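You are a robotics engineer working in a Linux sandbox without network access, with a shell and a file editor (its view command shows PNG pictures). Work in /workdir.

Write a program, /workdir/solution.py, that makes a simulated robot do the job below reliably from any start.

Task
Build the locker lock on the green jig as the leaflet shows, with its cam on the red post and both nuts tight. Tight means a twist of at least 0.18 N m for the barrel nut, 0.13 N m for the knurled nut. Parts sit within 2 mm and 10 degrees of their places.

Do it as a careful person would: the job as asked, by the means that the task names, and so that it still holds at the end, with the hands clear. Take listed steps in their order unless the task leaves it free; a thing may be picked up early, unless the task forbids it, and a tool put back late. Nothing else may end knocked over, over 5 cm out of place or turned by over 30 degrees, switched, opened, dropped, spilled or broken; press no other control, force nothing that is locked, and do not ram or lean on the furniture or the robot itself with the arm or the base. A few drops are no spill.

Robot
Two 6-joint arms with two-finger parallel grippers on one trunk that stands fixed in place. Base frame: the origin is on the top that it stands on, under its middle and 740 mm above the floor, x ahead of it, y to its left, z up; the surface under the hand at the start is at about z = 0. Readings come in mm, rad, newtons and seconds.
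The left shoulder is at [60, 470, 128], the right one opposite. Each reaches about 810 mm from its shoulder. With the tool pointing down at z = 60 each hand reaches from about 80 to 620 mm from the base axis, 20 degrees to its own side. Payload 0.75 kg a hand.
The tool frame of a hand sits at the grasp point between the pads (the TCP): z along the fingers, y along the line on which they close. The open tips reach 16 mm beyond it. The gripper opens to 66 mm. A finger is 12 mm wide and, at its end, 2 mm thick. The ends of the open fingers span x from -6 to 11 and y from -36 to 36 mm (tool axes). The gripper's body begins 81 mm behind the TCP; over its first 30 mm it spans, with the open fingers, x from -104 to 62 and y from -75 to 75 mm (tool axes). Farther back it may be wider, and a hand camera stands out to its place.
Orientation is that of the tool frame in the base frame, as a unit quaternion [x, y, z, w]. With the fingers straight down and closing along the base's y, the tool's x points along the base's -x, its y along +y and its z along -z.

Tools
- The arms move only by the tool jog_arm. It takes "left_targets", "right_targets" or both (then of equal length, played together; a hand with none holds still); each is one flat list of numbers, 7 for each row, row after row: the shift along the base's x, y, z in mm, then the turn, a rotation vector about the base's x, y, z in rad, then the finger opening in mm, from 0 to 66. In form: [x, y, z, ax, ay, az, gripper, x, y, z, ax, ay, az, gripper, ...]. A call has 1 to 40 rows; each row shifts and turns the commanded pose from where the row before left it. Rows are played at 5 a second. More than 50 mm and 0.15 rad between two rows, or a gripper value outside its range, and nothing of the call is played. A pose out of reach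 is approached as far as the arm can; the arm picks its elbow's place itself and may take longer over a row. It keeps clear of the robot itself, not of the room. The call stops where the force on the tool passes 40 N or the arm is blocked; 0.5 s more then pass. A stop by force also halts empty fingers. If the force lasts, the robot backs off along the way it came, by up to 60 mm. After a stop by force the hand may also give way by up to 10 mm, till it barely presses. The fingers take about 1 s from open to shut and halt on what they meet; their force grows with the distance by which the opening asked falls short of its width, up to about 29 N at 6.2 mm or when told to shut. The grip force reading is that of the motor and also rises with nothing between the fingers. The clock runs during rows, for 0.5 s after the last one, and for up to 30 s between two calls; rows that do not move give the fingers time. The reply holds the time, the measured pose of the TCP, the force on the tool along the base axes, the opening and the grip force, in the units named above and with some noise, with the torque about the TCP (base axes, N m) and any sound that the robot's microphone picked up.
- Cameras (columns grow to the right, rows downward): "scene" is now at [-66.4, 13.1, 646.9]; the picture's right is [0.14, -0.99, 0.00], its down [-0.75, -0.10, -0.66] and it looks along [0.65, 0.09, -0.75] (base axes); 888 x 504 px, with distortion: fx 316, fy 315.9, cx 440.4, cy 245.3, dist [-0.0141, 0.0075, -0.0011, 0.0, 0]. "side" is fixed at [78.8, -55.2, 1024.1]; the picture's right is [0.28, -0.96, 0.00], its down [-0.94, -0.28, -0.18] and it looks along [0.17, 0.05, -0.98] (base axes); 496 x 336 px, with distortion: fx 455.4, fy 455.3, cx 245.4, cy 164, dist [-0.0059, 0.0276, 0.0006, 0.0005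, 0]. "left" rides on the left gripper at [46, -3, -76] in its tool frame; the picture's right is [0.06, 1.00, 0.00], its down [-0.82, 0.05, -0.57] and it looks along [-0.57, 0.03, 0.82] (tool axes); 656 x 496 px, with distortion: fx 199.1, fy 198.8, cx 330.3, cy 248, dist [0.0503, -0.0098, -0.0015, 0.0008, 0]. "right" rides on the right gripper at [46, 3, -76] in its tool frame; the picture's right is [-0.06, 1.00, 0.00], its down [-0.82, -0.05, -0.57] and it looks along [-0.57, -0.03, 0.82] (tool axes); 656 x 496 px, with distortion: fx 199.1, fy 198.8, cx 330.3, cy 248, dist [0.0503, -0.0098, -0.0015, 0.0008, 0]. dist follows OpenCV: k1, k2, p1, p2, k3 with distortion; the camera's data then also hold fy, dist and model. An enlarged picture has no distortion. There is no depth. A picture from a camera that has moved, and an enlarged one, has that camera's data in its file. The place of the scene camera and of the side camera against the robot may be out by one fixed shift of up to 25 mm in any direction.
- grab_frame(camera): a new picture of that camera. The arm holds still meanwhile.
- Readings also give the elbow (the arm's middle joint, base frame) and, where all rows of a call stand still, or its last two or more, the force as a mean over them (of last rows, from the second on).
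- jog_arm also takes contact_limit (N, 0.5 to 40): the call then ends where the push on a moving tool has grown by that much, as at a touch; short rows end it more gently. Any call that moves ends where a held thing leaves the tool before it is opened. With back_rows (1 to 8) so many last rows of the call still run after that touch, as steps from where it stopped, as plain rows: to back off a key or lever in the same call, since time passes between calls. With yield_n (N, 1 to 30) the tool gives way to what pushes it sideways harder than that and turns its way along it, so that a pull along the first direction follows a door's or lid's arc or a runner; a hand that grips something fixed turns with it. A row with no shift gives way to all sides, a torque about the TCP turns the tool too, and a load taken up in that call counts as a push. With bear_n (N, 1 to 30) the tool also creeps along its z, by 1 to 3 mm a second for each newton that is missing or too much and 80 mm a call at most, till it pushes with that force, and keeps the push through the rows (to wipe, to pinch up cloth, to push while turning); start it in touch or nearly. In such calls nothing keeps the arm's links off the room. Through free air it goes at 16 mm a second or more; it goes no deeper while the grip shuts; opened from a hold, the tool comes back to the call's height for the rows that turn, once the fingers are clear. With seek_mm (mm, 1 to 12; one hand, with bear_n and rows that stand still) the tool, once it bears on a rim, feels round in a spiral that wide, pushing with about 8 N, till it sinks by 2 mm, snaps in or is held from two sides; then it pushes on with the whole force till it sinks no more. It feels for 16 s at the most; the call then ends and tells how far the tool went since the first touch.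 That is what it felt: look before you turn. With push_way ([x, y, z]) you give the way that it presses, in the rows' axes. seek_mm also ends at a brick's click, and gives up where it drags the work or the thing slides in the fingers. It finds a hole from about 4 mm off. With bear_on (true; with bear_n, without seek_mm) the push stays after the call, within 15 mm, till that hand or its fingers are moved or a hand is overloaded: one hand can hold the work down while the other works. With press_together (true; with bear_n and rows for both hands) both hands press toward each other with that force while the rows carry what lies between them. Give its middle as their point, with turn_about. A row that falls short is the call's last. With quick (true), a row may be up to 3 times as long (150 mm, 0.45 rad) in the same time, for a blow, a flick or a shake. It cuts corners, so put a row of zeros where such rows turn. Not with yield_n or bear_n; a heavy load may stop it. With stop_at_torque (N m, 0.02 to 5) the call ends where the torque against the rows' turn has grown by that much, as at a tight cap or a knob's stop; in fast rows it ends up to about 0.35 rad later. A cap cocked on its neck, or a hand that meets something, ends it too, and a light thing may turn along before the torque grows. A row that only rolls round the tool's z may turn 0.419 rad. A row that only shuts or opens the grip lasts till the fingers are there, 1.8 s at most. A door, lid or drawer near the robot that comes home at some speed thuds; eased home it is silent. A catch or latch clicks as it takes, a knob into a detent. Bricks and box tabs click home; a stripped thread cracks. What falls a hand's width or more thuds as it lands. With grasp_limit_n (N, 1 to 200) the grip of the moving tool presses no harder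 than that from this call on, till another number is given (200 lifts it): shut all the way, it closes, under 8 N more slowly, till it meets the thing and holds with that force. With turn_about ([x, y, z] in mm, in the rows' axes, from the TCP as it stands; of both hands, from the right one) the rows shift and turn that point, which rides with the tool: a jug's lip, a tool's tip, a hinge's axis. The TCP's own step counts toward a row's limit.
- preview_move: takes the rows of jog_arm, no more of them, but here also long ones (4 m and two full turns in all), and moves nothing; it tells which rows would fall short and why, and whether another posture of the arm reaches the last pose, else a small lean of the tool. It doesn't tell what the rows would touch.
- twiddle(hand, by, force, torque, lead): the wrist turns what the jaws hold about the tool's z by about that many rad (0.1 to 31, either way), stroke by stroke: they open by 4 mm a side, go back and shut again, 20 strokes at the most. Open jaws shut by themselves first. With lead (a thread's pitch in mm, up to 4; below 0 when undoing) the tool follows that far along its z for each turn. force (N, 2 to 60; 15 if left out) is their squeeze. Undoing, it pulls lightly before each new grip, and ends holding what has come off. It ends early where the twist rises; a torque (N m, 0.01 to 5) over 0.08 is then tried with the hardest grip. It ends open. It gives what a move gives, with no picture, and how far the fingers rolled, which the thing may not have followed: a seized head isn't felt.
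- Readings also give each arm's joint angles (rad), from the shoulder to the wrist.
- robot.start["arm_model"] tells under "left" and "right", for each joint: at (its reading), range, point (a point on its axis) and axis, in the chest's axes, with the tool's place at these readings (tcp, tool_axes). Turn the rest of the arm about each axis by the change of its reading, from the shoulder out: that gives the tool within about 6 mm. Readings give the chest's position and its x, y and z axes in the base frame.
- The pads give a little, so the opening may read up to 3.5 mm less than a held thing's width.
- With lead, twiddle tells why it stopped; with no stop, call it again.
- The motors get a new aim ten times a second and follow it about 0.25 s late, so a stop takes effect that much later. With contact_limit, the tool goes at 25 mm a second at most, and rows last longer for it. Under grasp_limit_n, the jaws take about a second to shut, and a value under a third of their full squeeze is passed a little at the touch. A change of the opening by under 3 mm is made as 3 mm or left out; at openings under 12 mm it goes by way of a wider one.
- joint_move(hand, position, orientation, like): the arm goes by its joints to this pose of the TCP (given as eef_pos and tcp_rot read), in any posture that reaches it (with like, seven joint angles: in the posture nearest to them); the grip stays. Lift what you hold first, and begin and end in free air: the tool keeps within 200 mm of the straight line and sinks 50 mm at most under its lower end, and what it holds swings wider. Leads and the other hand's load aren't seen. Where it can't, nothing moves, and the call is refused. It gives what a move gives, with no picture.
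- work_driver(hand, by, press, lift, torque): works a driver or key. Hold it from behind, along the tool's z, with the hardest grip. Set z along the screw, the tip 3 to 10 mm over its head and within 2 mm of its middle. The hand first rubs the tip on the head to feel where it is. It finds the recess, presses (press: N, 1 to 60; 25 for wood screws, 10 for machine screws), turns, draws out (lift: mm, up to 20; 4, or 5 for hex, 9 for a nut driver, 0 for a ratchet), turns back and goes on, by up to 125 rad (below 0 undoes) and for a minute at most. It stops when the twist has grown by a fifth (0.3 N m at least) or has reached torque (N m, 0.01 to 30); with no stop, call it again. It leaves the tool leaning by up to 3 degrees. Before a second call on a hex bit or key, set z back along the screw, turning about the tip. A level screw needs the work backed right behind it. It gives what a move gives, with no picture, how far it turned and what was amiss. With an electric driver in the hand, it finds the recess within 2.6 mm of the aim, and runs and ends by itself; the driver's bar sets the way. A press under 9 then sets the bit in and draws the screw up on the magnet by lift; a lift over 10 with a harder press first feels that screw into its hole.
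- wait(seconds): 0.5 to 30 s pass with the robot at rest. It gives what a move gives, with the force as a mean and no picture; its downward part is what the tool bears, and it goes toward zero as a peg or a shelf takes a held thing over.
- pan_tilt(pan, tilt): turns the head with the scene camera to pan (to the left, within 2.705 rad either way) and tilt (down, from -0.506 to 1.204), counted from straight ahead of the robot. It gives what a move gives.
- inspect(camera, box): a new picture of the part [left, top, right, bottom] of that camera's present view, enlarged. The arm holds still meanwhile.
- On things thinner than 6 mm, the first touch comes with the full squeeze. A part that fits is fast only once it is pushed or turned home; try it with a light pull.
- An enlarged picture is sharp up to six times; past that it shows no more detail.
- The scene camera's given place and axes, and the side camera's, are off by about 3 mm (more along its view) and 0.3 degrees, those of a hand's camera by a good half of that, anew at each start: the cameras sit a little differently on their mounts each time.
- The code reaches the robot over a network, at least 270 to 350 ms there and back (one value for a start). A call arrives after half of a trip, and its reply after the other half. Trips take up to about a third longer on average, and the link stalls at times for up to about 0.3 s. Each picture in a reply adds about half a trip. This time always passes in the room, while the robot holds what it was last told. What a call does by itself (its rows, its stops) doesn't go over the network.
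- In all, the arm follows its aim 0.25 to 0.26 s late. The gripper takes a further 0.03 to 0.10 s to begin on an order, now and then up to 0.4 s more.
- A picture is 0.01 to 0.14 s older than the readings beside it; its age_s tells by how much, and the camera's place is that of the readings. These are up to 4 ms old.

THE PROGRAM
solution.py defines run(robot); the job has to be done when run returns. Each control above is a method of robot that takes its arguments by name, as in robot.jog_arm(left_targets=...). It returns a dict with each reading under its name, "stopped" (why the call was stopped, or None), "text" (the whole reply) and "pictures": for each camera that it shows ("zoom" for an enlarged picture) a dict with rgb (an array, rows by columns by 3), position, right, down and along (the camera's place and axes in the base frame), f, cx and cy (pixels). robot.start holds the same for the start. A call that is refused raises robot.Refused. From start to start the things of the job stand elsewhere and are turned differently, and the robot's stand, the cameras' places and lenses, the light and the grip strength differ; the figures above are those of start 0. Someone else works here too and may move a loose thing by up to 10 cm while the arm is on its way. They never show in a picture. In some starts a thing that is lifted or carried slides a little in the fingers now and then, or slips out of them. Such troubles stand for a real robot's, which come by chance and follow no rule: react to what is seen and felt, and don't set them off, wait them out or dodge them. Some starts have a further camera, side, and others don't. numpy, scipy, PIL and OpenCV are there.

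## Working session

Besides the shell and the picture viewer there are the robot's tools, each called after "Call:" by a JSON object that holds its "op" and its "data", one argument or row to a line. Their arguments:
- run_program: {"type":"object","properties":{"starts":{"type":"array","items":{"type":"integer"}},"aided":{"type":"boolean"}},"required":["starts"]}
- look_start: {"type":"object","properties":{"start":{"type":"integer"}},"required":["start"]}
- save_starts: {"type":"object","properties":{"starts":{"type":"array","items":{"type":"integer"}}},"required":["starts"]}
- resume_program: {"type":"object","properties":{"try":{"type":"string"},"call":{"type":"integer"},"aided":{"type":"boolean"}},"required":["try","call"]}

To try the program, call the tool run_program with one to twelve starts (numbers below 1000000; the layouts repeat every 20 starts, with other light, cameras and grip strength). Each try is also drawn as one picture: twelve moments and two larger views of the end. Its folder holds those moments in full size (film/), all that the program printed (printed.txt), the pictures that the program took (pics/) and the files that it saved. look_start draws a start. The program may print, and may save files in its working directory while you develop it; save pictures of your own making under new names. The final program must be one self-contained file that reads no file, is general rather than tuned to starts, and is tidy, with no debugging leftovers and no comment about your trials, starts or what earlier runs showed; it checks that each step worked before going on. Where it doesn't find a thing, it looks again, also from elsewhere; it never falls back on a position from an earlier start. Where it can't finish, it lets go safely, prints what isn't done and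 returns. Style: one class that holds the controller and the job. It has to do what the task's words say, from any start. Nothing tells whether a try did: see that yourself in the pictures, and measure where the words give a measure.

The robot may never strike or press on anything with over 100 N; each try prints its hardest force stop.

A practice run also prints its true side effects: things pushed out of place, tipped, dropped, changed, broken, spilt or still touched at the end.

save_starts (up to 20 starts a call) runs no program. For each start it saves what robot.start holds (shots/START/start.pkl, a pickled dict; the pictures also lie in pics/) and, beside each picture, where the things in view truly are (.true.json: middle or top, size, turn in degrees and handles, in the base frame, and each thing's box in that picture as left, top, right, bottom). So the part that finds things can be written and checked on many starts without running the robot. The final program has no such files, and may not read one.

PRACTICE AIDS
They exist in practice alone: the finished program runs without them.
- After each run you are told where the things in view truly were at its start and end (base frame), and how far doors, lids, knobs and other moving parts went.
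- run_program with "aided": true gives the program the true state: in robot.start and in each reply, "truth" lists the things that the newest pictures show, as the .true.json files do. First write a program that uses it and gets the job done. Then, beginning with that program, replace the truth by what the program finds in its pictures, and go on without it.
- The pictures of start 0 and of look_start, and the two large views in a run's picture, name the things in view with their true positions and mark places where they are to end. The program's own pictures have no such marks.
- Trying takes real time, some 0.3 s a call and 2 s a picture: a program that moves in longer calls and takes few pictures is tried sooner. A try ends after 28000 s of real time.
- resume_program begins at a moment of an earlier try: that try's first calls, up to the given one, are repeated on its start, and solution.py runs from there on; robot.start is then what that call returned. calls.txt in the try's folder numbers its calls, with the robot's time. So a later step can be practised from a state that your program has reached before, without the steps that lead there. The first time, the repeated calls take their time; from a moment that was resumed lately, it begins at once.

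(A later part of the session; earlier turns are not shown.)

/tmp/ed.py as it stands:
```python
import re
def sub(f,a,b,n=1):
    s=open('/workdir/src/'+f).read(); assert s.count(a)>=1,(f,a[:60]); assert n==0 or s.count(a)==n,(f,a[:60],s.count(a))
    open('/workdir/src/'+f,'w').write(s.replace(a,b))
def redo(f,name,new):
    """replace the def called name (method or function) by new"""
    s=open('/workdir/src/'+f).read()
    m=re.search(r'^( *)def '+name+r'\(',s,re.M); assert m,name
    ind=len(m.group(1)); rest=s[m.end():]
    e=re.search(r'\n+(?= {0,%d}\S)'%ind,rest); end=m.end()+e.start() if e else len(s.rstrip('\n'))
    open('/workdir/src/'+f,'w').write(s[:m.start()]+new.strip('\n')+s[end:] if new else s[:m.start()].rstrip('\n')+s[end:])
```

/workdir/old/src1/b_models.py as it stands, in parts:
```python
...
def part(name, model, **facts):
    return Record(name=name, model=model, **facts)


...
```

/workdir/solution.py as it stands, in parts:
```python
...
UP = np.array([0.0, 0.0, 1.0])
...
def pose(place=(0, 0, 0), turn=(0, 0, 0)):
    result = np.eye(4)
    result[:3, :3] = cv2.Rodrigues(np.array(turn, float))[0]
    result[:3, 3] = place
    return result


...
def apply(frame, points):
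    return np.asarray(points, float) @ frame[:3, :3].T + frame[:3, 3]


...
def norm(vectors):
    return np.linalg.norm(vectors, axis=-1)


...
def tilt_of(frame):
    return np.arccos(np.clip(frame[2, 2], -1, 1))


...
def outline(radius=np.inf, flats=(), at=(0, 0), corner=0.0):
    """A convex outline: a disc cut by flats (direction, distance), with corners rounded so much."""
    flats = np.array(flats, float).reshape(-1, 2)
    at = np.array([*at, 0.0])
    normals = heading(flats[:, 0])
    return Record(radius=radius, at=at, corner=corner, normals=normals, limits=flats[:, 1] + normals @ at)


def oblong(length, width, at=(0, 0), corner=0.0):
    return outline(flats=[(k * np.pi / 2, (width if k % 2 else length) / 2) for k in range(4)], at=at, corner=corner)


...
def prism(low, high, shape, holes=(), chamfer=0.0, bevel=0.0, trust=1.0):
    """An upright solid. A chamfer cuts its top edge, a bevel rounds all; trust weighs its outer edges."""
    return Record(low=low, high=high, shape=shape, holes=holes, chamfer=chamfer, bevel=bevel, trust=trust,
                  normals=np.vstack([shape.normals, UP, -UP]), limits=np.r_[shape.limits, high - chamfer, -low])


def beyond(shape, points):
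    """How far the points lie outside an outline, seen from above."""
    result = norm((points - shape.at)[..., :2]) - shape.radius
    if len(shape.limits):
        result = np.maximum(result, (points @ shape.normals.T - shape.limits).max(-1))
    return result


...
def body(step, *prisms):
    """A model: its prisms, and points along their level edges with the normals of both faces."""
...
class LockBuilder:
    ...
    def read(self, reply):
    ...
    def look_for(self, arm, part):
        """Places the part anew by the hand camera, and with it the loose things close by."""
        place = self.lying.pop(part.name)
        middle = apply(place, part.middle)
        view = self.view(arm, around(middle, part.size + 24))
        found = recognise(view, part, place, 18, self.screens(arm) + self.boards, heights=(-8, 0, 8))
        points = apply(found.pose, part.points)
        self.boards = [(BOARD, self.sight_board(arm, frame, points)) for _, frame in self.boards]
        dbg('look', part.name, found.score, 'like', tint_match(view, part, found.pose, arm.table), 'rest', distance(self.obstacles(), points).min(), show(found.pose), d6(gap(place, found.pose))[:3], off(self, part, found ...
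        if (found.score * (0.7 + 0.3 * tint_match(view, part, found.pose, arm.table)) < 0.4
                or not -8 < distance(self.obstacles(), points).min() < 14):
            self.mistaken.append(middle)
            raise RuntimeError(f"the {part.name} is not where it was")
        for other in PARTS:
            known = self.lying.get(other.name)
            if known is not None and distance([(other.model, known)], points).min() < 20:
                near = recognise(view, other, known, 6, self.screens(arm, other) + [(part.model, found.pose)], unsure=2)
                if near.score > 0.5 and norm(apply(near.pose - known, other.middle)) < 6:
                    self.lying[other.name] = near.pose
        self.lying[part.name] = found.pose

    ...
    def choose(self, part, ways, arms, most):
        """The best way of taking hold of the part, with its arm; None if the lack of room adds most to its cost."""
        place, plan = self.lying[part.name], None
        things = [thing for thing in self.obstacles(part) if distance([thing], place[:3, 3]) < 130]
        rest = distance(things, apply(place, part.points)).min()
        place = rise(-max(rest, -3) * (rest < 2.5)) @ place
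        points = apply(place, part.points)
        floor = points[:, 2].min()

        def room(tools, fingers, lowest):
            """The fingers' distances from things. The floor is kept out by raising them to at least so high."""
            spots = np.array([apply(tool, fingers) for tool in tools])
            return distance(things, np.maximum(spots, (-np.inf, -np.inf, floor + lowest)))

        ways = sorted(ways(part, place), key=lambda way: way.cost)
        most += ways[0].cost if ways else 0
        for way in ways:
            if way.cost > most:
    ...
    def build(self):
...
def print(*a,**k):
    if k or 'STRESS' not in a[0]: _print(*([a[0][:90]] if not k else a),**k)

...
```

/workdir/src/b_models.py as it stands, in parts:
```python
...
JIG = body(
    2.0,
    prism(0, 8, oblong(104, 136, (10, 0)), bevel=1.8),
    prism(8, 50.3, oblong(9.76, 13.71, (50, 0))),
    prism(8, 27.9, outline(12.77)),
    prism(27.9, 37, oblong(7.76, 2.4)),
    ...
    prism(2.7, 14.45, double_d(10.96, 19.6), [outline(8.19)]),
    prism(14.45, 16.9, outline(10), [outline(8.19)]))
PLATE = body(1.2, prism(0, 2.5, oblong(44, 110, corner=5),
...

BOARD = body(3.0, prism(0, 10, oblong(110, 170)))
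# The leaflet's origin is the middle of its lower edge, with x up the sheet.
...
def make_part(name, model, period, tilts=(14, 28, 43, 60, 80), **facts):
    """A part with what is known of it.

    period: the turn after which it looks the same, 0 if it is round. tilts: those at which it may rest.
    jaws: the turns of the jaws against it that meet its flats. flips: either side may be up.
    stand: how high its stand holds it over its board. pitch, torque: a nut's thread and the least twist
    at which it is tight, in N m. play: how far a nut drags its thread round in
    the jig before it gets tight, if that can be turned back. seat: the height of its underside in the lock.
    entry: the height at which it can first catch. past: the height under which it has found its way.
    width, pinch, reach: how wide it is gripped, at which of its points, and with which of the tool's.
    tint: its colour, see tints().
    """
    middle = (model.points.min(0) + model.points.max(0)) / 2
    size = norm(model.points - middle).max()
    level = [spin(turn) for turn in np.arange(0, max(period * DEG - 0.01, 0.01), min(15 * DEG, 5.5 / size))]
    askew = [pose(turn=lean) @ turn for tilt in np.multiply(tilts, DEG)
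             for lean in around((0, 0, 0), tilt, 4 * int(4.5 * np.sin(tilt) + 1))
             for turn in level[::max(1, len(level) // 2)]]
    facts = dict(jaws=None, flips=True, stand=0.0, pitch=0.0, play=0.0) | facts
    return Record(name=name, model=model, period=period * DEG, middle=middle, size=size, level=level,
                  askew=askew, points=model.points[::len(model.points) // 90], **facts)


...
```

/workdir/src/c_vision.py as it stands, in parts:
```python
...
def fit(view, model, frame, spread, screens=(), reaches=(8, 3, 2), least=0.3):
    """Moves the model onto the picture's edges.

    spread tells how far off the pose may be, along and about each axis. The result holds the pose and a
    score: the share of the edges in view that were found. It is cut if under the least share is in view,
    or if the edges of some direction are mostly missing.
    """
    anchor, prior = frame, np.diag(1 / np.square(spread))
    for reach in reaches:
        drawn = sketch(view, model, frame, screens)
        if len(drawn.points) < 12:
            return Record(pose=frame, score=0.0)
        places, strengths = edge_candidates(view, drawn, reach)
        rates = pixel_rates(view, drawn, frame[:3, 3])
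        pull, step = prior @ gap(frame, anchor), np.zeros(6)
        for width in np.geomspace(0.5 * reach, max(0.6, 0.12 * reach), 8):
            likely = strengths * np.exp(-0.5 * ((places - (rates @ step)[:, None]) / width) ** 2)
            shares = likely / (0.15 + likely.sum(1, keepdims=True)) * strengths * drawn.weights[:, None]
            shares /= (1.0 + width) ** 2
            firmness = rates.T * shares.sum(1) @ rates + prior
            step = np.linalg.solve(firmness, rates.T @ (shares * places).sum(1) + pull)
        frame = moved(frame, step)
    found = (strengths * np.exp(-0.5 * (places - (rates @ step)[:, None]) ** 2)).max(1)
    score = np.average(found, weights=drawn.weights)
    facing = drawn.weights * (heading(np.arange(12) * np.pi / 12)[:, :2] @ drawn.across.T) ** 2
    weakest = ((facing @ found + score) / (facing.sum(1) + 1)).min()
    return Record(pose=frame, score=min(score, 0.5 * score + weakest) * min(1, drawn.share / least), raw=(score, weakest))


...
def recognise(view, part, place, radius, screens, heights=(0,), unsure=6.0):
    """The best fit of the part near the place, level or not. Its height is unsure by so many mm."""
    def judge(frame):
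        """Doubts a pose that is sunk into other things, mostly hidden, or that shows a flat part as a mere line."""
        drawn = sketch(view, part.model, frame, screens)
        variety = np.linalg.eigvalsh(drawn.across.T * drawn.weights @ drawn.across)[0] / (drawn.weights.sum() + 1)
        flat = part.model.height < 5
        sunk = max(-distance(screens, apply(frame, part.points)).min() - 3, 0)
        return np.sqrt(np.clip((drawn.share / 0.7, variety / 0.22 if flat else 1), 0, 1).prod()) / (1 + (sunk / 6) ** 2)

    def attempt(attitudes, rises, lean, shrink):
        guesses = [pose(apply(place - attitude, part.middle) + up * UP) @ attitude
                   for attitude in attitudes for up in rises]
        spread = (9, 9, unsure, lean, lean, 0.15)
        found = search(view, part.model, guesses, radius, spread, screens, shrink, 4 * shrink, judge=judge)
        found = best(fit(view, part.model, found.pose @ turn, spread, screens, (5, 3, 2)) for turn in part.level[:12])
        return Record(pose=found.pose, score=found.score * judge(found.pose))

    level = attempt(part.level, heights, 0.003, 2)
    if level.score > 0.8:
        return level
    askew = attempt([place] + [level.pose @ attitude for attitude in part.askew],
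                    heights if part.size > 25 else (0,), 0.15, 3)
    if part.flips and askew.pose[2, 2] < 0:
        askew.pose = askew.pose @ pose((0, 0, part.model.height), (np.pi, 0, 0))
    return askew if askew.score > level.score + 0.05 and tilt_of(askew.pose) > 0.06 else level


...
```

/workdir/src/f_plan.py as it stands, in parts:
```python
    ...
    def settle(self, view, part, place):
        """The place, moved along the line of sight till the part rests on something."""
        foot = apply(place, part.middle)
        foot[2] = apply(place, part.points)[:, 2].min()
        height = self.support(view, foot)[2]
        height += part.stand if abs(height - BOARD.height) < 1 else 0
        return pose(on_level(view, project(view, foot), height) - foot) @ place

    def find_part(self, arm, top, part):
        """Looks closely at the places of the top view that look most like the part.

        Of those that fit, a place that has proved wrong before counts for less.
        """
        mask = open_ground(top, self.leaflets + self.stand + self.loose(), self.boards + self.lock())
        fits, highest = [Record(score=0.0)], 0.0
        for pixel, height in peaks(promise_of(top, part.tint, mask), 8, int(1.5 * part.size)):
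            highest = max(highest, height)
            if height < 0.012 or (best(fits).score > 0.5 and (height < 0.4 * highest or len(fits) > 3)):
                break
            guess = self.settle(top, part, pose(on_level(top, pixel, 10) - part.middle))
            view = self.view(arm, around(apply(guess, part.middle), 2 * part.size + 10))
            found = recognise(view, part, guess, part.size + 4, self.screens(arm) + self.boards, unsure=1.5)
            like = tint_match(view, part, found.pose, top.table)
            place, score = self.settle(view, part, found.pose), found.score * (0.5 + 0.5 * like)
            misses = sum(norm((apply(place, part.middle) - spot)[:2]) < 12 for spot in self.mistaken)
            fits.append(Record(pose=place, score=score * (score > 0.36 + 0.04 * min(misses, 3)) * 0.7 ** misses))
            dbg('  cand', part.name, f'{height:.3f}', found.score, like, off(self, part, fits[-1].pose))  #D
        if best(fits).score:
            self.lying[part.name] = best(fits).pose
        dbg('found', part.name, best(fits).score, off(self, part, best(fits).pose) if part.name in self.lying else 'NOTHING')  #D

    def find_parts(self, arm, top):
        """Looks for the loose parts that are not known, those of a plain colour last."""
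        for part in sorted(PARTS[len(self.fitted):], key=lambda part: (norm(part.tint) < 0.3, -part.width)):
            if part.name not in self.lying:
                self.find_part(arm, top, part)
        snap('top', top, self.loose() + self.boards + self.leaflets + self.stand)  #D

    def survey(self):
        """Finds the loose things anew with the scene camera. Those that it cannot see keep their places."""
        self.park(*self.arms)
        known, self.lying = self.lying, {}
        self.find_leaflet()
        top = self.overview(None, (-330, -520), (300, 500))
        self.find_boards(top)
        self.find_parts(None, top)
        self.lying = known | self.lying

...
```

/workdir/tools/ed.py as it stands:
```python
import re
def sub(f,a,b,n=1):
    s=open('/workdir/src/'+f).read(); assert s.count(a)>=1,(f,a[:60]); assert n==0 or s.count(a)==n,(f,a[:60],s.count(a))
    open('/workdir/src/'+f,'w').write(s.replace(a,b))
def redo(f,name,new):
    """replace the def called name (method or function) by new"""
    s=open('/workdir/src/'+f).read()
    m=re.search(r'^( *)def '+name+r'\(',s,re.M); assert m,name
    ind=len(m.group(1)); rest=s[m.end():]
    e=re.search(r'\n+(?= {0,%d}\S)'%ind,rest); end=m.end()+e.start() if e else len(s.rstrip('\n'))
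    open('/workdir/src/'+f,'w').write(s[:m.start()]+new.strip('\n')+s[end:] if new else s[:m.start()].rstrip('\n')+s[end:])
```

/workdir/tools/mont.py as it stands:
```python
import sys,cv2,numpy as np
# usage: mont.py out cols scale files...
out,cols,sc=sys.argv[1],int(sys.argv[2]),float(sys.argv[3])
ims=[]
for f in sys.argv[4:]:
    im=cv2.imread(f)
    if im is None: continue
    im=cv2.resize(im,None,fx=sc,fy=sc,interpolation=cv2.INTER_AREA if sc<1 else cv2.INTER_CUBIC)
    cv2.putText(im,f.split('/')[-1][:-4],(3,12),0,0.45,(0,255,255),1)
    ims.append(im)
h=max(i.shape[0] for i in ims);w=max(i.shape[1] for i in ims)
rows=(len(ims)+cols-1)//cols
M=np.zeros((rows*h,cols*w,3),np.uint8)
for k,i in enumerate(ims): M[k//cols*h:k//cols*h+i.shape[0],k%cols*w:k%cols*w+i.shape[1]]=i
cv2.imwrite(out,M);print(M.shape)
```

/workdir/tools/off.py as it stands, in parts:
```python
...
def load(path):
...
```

```bash
cd /workdir; python - <<'E'
exec(open('/workdir/tools/ed.py').read())
sub('c_vision.py','score=min(score, 0.5 * score + weakest) * min(1, drawn.share / least), raw=(score, weakest))','score=min(score, 1.4 * weakest) * min(1, drawn.share / least))')
sub('c_vision.py','''    level = attempt(part.level, heights, 0.003, 2)
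    if level.score > 0.8:
        return level
    askew = attempt([place] + [level.pose @ attitude for attitude in part.askew],
                    heights if part.size > 25 else (0,), 0.15, 3)
    if part.flips and askew.pose[2, 2] < 0:
        askew.pose = askew.pose @ pose((0, 0, part.model.height), (np.pi, 0, 0))
    return askew if askew.score > level.score + 0.05 and tilt_of(askew.pose) > 0.06 else level
''','''    result = attempt(part.level, heights, 0.003, 2)
    if result.score < 0.8:
        askew = attempt([place] + [result.pose @ attitude for attitude in part.askew],
                        heights if part.size > 25 else (0,), 0.15, 3)
        result = askew if askew.score > result.score + 0.05 and tilt_of(askew.pose) > 0.06 else result
    if part.flips and result.pose[:3, 2] @ (place[:3, 2] + 0.8 * UP) < 0:
        result.pose = result.pose @ part.flip
    return result
''')
sub('b_models.py','''                  askew=askew, points=model.points[::len(model.points) // 90], **facts)''','''                  askew=askew, flip=pose((0, 0, model.height), (np.pi, 0, 0)),
                  points=model.points[::len(model.points) // 90], **facts)''')
sub('b_models.py','''    prism(0, 8, oblong(104, 136, (10, 0)), bevel=1.8),
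''','''    prism(0, 8, oblong(104, 136, (10, 0)), bevel=1.8),
    prism(-30, 7.9, oblong(100, 132, (10, 0)), trust=0),
''')
sub('b_models.py','''    prism(14.45, 16.9, outline(10), [outline(8.19)]))''','''    prism(14.45, 16.9, outline(10), [outline(8.19)]),
    prism(-0.4, 0, outline(13.8), [outline(8.19)]))''')
sub('b_models.py','BOARD = body(3.0, prism(0, 10, oblong(110, 170)))','BOARD = body(3.0, prism(0, 10, oblong(110, 170)), prism(-30, 9.9, oblong(109, 169), trust=0))')
sub('f_plan.py','''        foot = apply(place, part.middle)
        foot[2] = apply(place, part.points)[:, 2].min()
''','''        points = apply(place, part.points)
        lowest = points[:, 2].min()
        foot = np.r_[points[points[:, 2] < lowest + 3, :2].mean(0), lowest]
''')
sub('f_plan.py','def find_part(self, arm, top, part):','def find_part(self, arm, top, part, least):')
sub('f_plan.py','''        Of those that fit, a place that has proved wrong before counts for less.
''','''        A fit needs the least score; on the jig, where much is hidden, a little less. A place that has proved
        wrong before counts for less.
''')
sub('f_plan.py','''            misses = sum(norm((apply(place, part.middle) - spot)[:2]) < 12 for spot in self.mistaken)
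            fits.append(Record(pose=place, score=score * (score > 0.36 + 0.04 * min(misses, 3)) * 0.7 ** misses))
''','''            middle = apply(place, part.middle)
            misses = sum(norm((middle - spot)[:2]) < 12 for spot in self.mistaken)
            enough = score > least + 0.04 * min(misses, 3) - 0.08 * (beyond(JIG.prisms[0].shape, middle) < 0)
            fits.append(Record(pose=place, score=score * enough * 0.7 ** misses))
''')
sub('f_plan.py','''    def find_parts(self, arm, top):
        """Looks for the loose parts that are not known, those of a plain colour last."""''','''    def find_parts(self, arm, top, known=()):
        """Looks for the loose parts that are not placed, those of a plain colour last. Known ones must fit well."""''')
sub('f_plan.py','self.find_part(arm, top, part)','self.find_part(arm, top, part, 0.55 if part.name in known else 0.36)')
sub('f_plan.py','self.find_parts(None, top)','self.find_parts(None, top, known)')
E
cat > tools/replay.py <<'E'
"""replay.py PATTERN: replays the start of logged runs (calibration and survey) with the present debug build"""
import sys,os,glob,pickle,json,cv2,tempfile,runpy,re
class Done(BaseException): pass
class Replay:
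    class Refused(Exception): pass
    def __init__(s,d):
        s.L=pickle.load(open(d+'/log.pkl','rb')); s.i=0
        P=sorted(glob.glob(d+'/pics/*.png'),key=lambda f:int(os.path.basename(f).split('_')[0]))
        s.Z=dict(zip([i for i,l in enumerate(s.L) if l[0]=='inspect'],[f for f in P if 'zoom' in f]))
        s.S=[f for f in P if 'scene' in f]
        s.start={**s.L[0][2],'pictures':{c:s.pic(next(f for f in P if c in os.path.basename(f))) for c in ('scene','left','right')}}
    def pic(s,f):
        c=json.load(open(f[:-4]+'.json')); c['rgb']=cv2.imread(f)[:,:,::-1]; return c
    def __getattr__(s,name):
        def f(**k):
            if name=='preview_move': return {'text':''}
            s.i+=1
            while s.L[s.i][0]=='preview_move': s.i+=1
            if name=='inspect' and k['camera']=='scene':
                near=[j for j in range(max(s.i-12,1),s.i+12) if s.L[j][0]=='inspect' and s.L[j][1]['camera']=='scene']
                j=min(near,key=lambda j:sum(abs(a-b) for a,b in zip(k['box'],s.L[j][1]['box']))+.01*abs(j-s.i)); s.i=j
            n,a,r,_=s.L[s.i]
            if n!=name: raise Done()
            r=dict(r)
            if n=='inspect': r['pictures']={'zoom':s.pic(s.Z[s.i])}
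            if n=='grab_frame': r['pictures']={'scene':s.pic(s.S[-1])}
            return r
        return f
for d in sorted(glob.glob('/workdir/runs/'+sys.argv[1])):
    t=tempfile.mkdtemp(); os.chdir(t); G=runpy.run_path('/workdir/solution.py')
    b=G['LockBuilder'](G['Spy'](Replay(d)))
    def stop(*a): raise Done()
    b.pick=stop
    try: b.build()
    except Done: pass
    def brief(f):
        out=[]
        for l in open(f):
            m=re.match(r'\[\d+\] (jig .* |leaflet |board \S+ |sight (?:left|right) .* |sight tips |found [a-z ]+ )([\d.]+)',l)
            if m: out.append(m[1][0]+m[2][2:]+('!' if 'WRONG' in l or 'NOTHING' in l else ''))
            if 'found cam' in l: break
        return ' '.join(out)
    print(os.path.basename(d)); print('  ',brief(d+'/debug.txt')); print('  ',brief(t+'/debug.txt'),flush=True)
E
python tools/build.py; (python tools/replay.py '026_*' > /tmp/r1.txt 2>&1 & python tools/replay.py '024_*' > /tmp/r2.txt 2>&1; wait); cat /tmp/r1.txt /tmp/r2.txt
```

```text
1883 lines
END: KeyboardInterrupt: smoke ok
026_start13
   j75 l97 s68 s90 s70 s71 s69 s89 s68 s88 s69 s89 s71 s90 s74 s88 s74 s92 s72 s93 s73 s93 l97 b85 b74 b39 f76 f90 f89 f83 f84 f72 f69 f89
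   j75 l97 s68 s90 s70 s71 s69 s89 s68 s88 s69 s89 s71 s90 s74 s88 s74 s92 s72 s93 s73 s93 l97 b85 b74 b26 f76 f90 f89 f83 f84 f72 f69 f89
026_start24
   j74 l88 s72 s92 s75 s77 s71 s81 s72 s82 s71 s83 s68 s94 s70 s78 s67 s90 s63 s85 s67 s90 l88 b79 b69 b11 f79 f82 f53 f80 f78 f72 f63 f87
   j74 l88 s72 s92 s75 s77 s71 s81 s72 s82 s71 s83 s68 s94 s70 s78 s67 s90 s63 s85 s67 s90 l88 b79 b69 b11 f79 f82 f53 f80 f78 f72 f63 f87
026_start25
   j75 l73 s73 s95 s77 s91 s75 s95 s73 s92 s77 s96 s70 s91 s75 s89 s73 s94 s68 s90 s73 s86 l74 b81 b82 b11 f77 f85 f47 f86 f88 f76 f67 f91
   j75 l73 s73 s95 s77 s91 s75 s95 s73 s92 s77 s96 s70 s91 s75 s89 s73 s94 s68 s90 s73 s86 l74 b81 b82 b11 f77 f85 f47 f86 f88 f76 f66 f90
026_start29
   j78 l96 s66 s86 s73 s81 s70 s89 s68 s89 s70 s88 s65 s87 s66 s84 s65 s87 s60 s89 s65 s87 l96 b85 b79 b79 f89 f73 f87 f77 f64 f75 f65 f86
   j78 l96 s66 s86 s73 s81 s70 s89 s68 s89 s70 s88 s65 s87 s66 s84 s65 s87 s60 s89 s65 s87 l96 b85 b79 b79 f89 f73 f87 f77 f64 f75 f66 f77
026_start32
   j78 l89 s72 s93 s76 s83 s72 s95 s71 s94 s72 s92 s74 s96 s77 s87 s78 s90 s74 s89 s76 s88 l89 b85 b81 b13 f81 f74 f91 f80 f76 f76 f66 f71
   j78 l89 s72 s93 s76 s83 s72 s95 s71 s94 s72 s92 s74 s96 s77 s87 s78 s90 s74 s89 s76 s88 l89 b85 b81 b13 f81 f74 f91 f80 f76 f76 f66 f71
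026_start34
   j75 l97 s69 s91 s71 s82 s72 s91 s72 s89 s72 s92 s36 s76 s82 s78 s86 s74 s88 s78 s85 s70 s89 l97 b81 b85 b51 f82 f81 f91 f86 f83 f76 f70 f90
   j75 l97 s69 s91 s71 s82 s72 s91 s72 s89 s72 s92 s36 s76 s82 s78 s86 s74 s88 s78 s85 s70 s89 l97 b81 b85 b34 f82 f81 f91 f86 f83 f76 f69 f90
026_start35
   j75 l94 s75 s92 s76 s81 s75 s95 s74 s94 s75 s96 s64 s83 s68 s73 s67 s82 s62 s84 s67 s81 l94 b81 b79 b22 f77 f83 f79 f79 f80 f72 f61 f84
   j75 l94 s75 s92 s76 s81 s75 s95 s74 s94 s75 s96 s64 s83 s68 s73 s67 s82 s62 s84 s67 s81 l94 b81 b79 b11 f78 f83 f79 f79 f80 f72 f61 f73
026_start36
   j73 l72 s75 s93 s77 s84 s78 s94 s77 s91 s77 s94 s75 s92 s78 s87 s79 s90 s76 s91 s79 s91 l71 b79 b77 b12 f76 f78 f86 f80 f74 f70 f60 f85
   j73 l72 s75 s93 s77 s84 s78 s94 s77 s91 s77 s94 s75 s92 s78 s87 s79 s90 s76 s91 s79 s91 l71 b79 b77 b12 f76 f78 f86 f81 f74 f70 f59 f85
026_start37
   j80 l97 s71 s82 s73 s80 s72 s85 s74 s86 s73 s87 s68 s89 s72 s77 s73 s85 s69 s86 s73 s87 l97 b88 b80 b52 f90 f86 f71 f86 f81 f77 f70! f91
   j80 l97 s71 s82 s73 s80 s72 s85 s74 s86 s73 s87 s68 s89 s72 s77 s73 s85 s69 s86 s73 s87 l97 b88 b80 b52 f90 f86 f71 f86 f81 f77 f00! f91
026_start38
   j75 l95 s73 s95 s76 s85 s73 s94 s76 s95 s76 s92 s70 s90 s72 s81 s72 s89 s71 s90 s74 s91 l95 b82 b70 b10 f77 f80 f84 f78 f58 f67 f60 f76
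   j75 l95 s73 s95 s76 s85 s73 s94 s76 s95 s76 s92 s70 s90 s72 s81 s72 s89 s71 s90 s74 s91 l95 b82 b70 b10 f77 f80 f84 f78 f58 f67 f60 f87
024_start0
   j78 l88 s71 s74 s73 s73 s73 s68 s74 s74 s72 s76 l88 b83 b83 b83 f77 f88 f90 f81 f82 f72 f65 f90
   j78 l88 s71 s89 s72 s88 s74 s93 s73 s93 s73 s94 s68 s92 s74 s88 s74 s88 s72 s89 s76 s90 l88 b83 b83 b83 f79 f88 f90 f81 f83 f72 f65 f89
024_start1
   j66 l77 s73 s76 s78 s75 s76 s75 s78 s78 s75 s77 l77 b79 b80 b45 f69 f80 f91 f74 f75 f69 f52 f75
   j66 l77 s73 s92 s76 s85 s78 s94 s75 s92 s76 s96 s75 s60 s78 s89 s79 s95 s75 s94 s77 s95 l77 b79 b80 b29 f71 f80 f91 f74 f75 f69 f61! f71
024_start10
   j70 l86 s69 s72 s73 s71 s73 s72 s74 s76 s73 s76 l86 b77 b83 b49 f73 f85 f85 f74 f45 f71 f61 f89
   j70 l86 s69 s74 s72 s69 s74 s84 s71 s85 s73 s89 s72 s77 s75 s69 s76 s81 s73 s80 s76 s84 l86 b77 b83 b29 f74 f85 f84 f74 f70 f71 f59 f84
024_start11
   j70 l95 s75 s74 s75 s76 s77 s65 s70 s70 s68 s72 l95 b81 b81 b13 f81 f81 f76 f79 f48 f72 f61 f73
   j70 l95 s75 s95 s74 s87 s75 s94 s76 s95 s77 s96 s65 s89 s70 s84 s70 s91 s69 s93 s72 s93 l95 b81 b81 b13 f79 f81 f76 f79 f72 f72 f60 f76
024_start2
   j75 l79 s68 s71 s73 s74 s74 s73 s74 s74 s73 s76 l79 b81 b76 b12 f71 f83 f79 f80 f61 f71 f64 f88
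   j75 l79 s68 s88 s71 s79 s73 s91 s74 s89 s74 s92 s73 s92 s75 s82 s75 s91 s73 s90 s76 s92 l79 b81 b76 b12 f71 f83 f79 f80 f82 f71 f64 f86
024_start4
   j72 l87 s71 s74 s70 s70 s71 s66 s69 s65 s58 s63 l87 b82 b66 b08 f78 f79 f69 f79 f68 f68 f59 f86
   j72 l87 s71 s89 s75 s82 s70 s91 s70 s90 s71 s93 s66 s89 s69 s77 s65 s84 s59 s87 s63 s84 l87 b82 b66 b08 f77 f79 f69 f79 f70 f68 f57 f82
024_start6
   j76 l97 s68 s70 s70 s72 s72 s67 s74 s73 s71 s74 l97 b90 b75 b12 f73 f90 f91 f84 f60 f75 f67 f94
   j76 l97 s68 s91 s71 s80 s71 s88 s72 s88 s72 s90 s67 s85 s73 s83 s73 s89 s71 s88 s74 s90 l97 b90 b75 b12 f73 f90 f91 f84 f83 f75 f68 f92
024_start7
   j69 l96 s74 s78 s79 s77 s77 s70 s74 s75 s70 s76 l96 b81 b69 b46 f78 f88 f87 f80 f74 f71 f67 f91
   j69 l96 s74 s97 s78 s88 s79 s95 s77 s94 s77 s96 s70 s59 s74 s87 s75 s94 s70 s94 s76 s95 l96 b81 b69 b46 f76 f88 f87 f80 f80 f71 f67 f87
024_start8
   j75 l97 s66 s69 s70 s72 s71 s64 s72 s73 s70 s72 l97 b84 b81 b56 f88 f77 f78 f80 f51 f73 f64 f74
   j75 l97 s66 s87 s69 s72 s70 s86 s72 s86 s71 s88 s64 s84 s72 s82 s73 s91 s70 s91 s72 s92 l97 b84 b81 b56 f86 f77 f78 f80 f74 f73 f63 f86
024_start9
   j76 l89 s67 s74 s70 s70 s71 s71 s70 s72 s69 s73 l89 b85 b81 b81 f91 f69 f87 f75 f55 f74 f59 f74
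   j76 l89 s67 s69 s73 s50 s70 s90 s70 s90 s71 s91 s71 s57 s70 s87 s73 s88 s69 s91 s72 s89 l89 b85 b81 b81 f89 f69 f87 f75 f63 f74 f60 f75
```

```bash
cd /workdir; sed -i "s/t=tempfile.mkdtemp(); os.chdir(t)/t='\/tmp\/rep\/'+os.path.basename(d); os.makedirs(t,exist_ok=True); os.chdir(t)/" tools/replay.py; (python tools/replay.py '026_start37' >/dev/null & python tools/replay.py '024_start1' > /dev/null; wait); grep -hE "(cand|found) barrel [0-9]|board" /tmp/rep/026_start37/debug.txt /tmp/rep/024_start1/debug.txt; grep -hE "(cand|found) barrel [0-9]" runs/024_start1/debug.txt; python tools/mont.py /tmp/m.jpg 2 0.9 /tmp/rep/026_start37/o*top.jpg /tmp/rep/024_start1/o*top.jpg
```

```text
[41] board 0.83 0.88 [  57.6  -240.63   -0.02] yaw 26.4 lean [ 0. -0.]
[41] board 0.65 0.80 [ 61.4  198.58  -0.02] yaw 13.2 lean [0. 0.]
[41] board 0.57 0.52 [ 97.7  176.33  -0.  ] yaw 103.2 lean [ 0. -0.]
[55]   cand barrel 0.280 0.35 0.87 off [-0.5 -4.6  4.7] tilt 0/28 yaw -144/162.0
[56]   cand barrel 0.175 0.23 0.02 off [ -66.6 -526.3    4.7] tilt 0/28 yaw 129/162.0 WRONG
[57]   cand barrel 0.096 0.18 0.01 off [ -23.5 -504.6    4.7] tilt 0/28 yaw 158/162.0 WRONG
[58]   cand barrel 0.048 0.00 0.91 off [-281.9  101.9   -5.4] tilt 0/28 yaw 0/162.0 WRONG
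[59]   cand barrel 0.028 0.33 0.88 off [ 2.5 -4.4  4.7] tilt 0/28 yaw -99/162.0
[60]   cand barrel 0.024 0.00 0.91 off [-223.8 -691.7   -5.4] tilt 0/28 yaw 0/162.0 WRONG
[61]   cand barrel 0.022 0.00 0.97 off [-223.8  162.    -5.4] tilt 0/28 yaw 0/162.0 WRONG
[62]   cand barrel 0.022 0.19 1.00 off [-372.7  114.4    2.4] tilt 58/28 yaw 75/162.0 WRONG
[62] found barrel 0.00 NOTHING
[41] board 0.82 0.79 [ -46.95 -207.68   -0.02] yaw 163.9 lean [ 0. -0.]
[41] board 0.70 0.80 [  9.29 237.83  -0.01] yaw 1.1 lean [ 0. -0.]
[41] board 0.55 0.29 [  8.63 270.62  -0.01] yaw 1.1 lean [0. 0.]
[57]   cand barrel 0.387 0.75 0.15 off [ 8.3 -0.1 -0.3] tilt 0/0 yaw 120/30.0
[58]   cand barrel 0.200 0.23 0.20 off [  29.2 -413.1    9.7] tilt 0/0 yaw 176/30.0 WRONG
[59]   cand barrel 0.095 0.17 0.01 off [  97.  -421.5   17.6] tilt 56/0 yaw -20/30.0 WRONG
[60]   cand barrel 0.073 0.62 0.96 off [298.1  78.9   7.3] tilt 51/0 yaw -144/30.0 WRONG
[60] found barrel 0.61 off [298.1  78.9   7.3] tilt 51/0 yaw -144/30.0 WRONG
[57]   cand barrel 0.387 0.75 0.37 off [ 8.4 -0.  -0.5] tilt 0/0 yaw 120/30.0
[58]   cand barrel 0.200 0.24 0.19 off [  28.9 -413.     9.5] tilt 0/0 yaw 93/30.0 WRONG
[58] found barrel 0.52 off [ 8.4 -0.  -0.5] tilt 0/0 yaw 120/30.0
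(918, 1134, 3)
```

View /tmp/m.jpg

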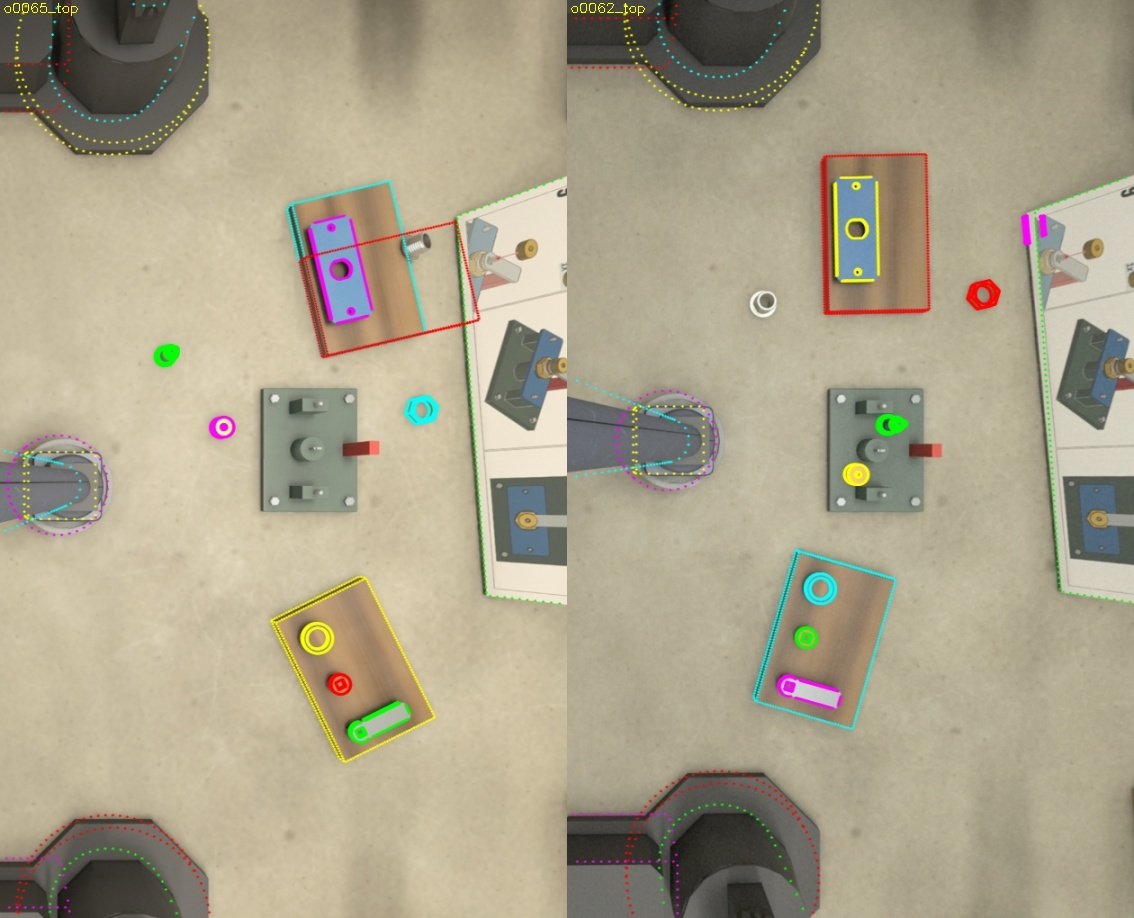

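```bash
cd /workdir; wc -l src/*.py
```

```text
   251 src/a_geom.py
   159 src/b_models.py
   282 src/c_vision.py
    41 src/d_arm.py
   194 src/e_class.py
   292 src/f_plan.py
   602 src/g_job.py
  1821 total
```

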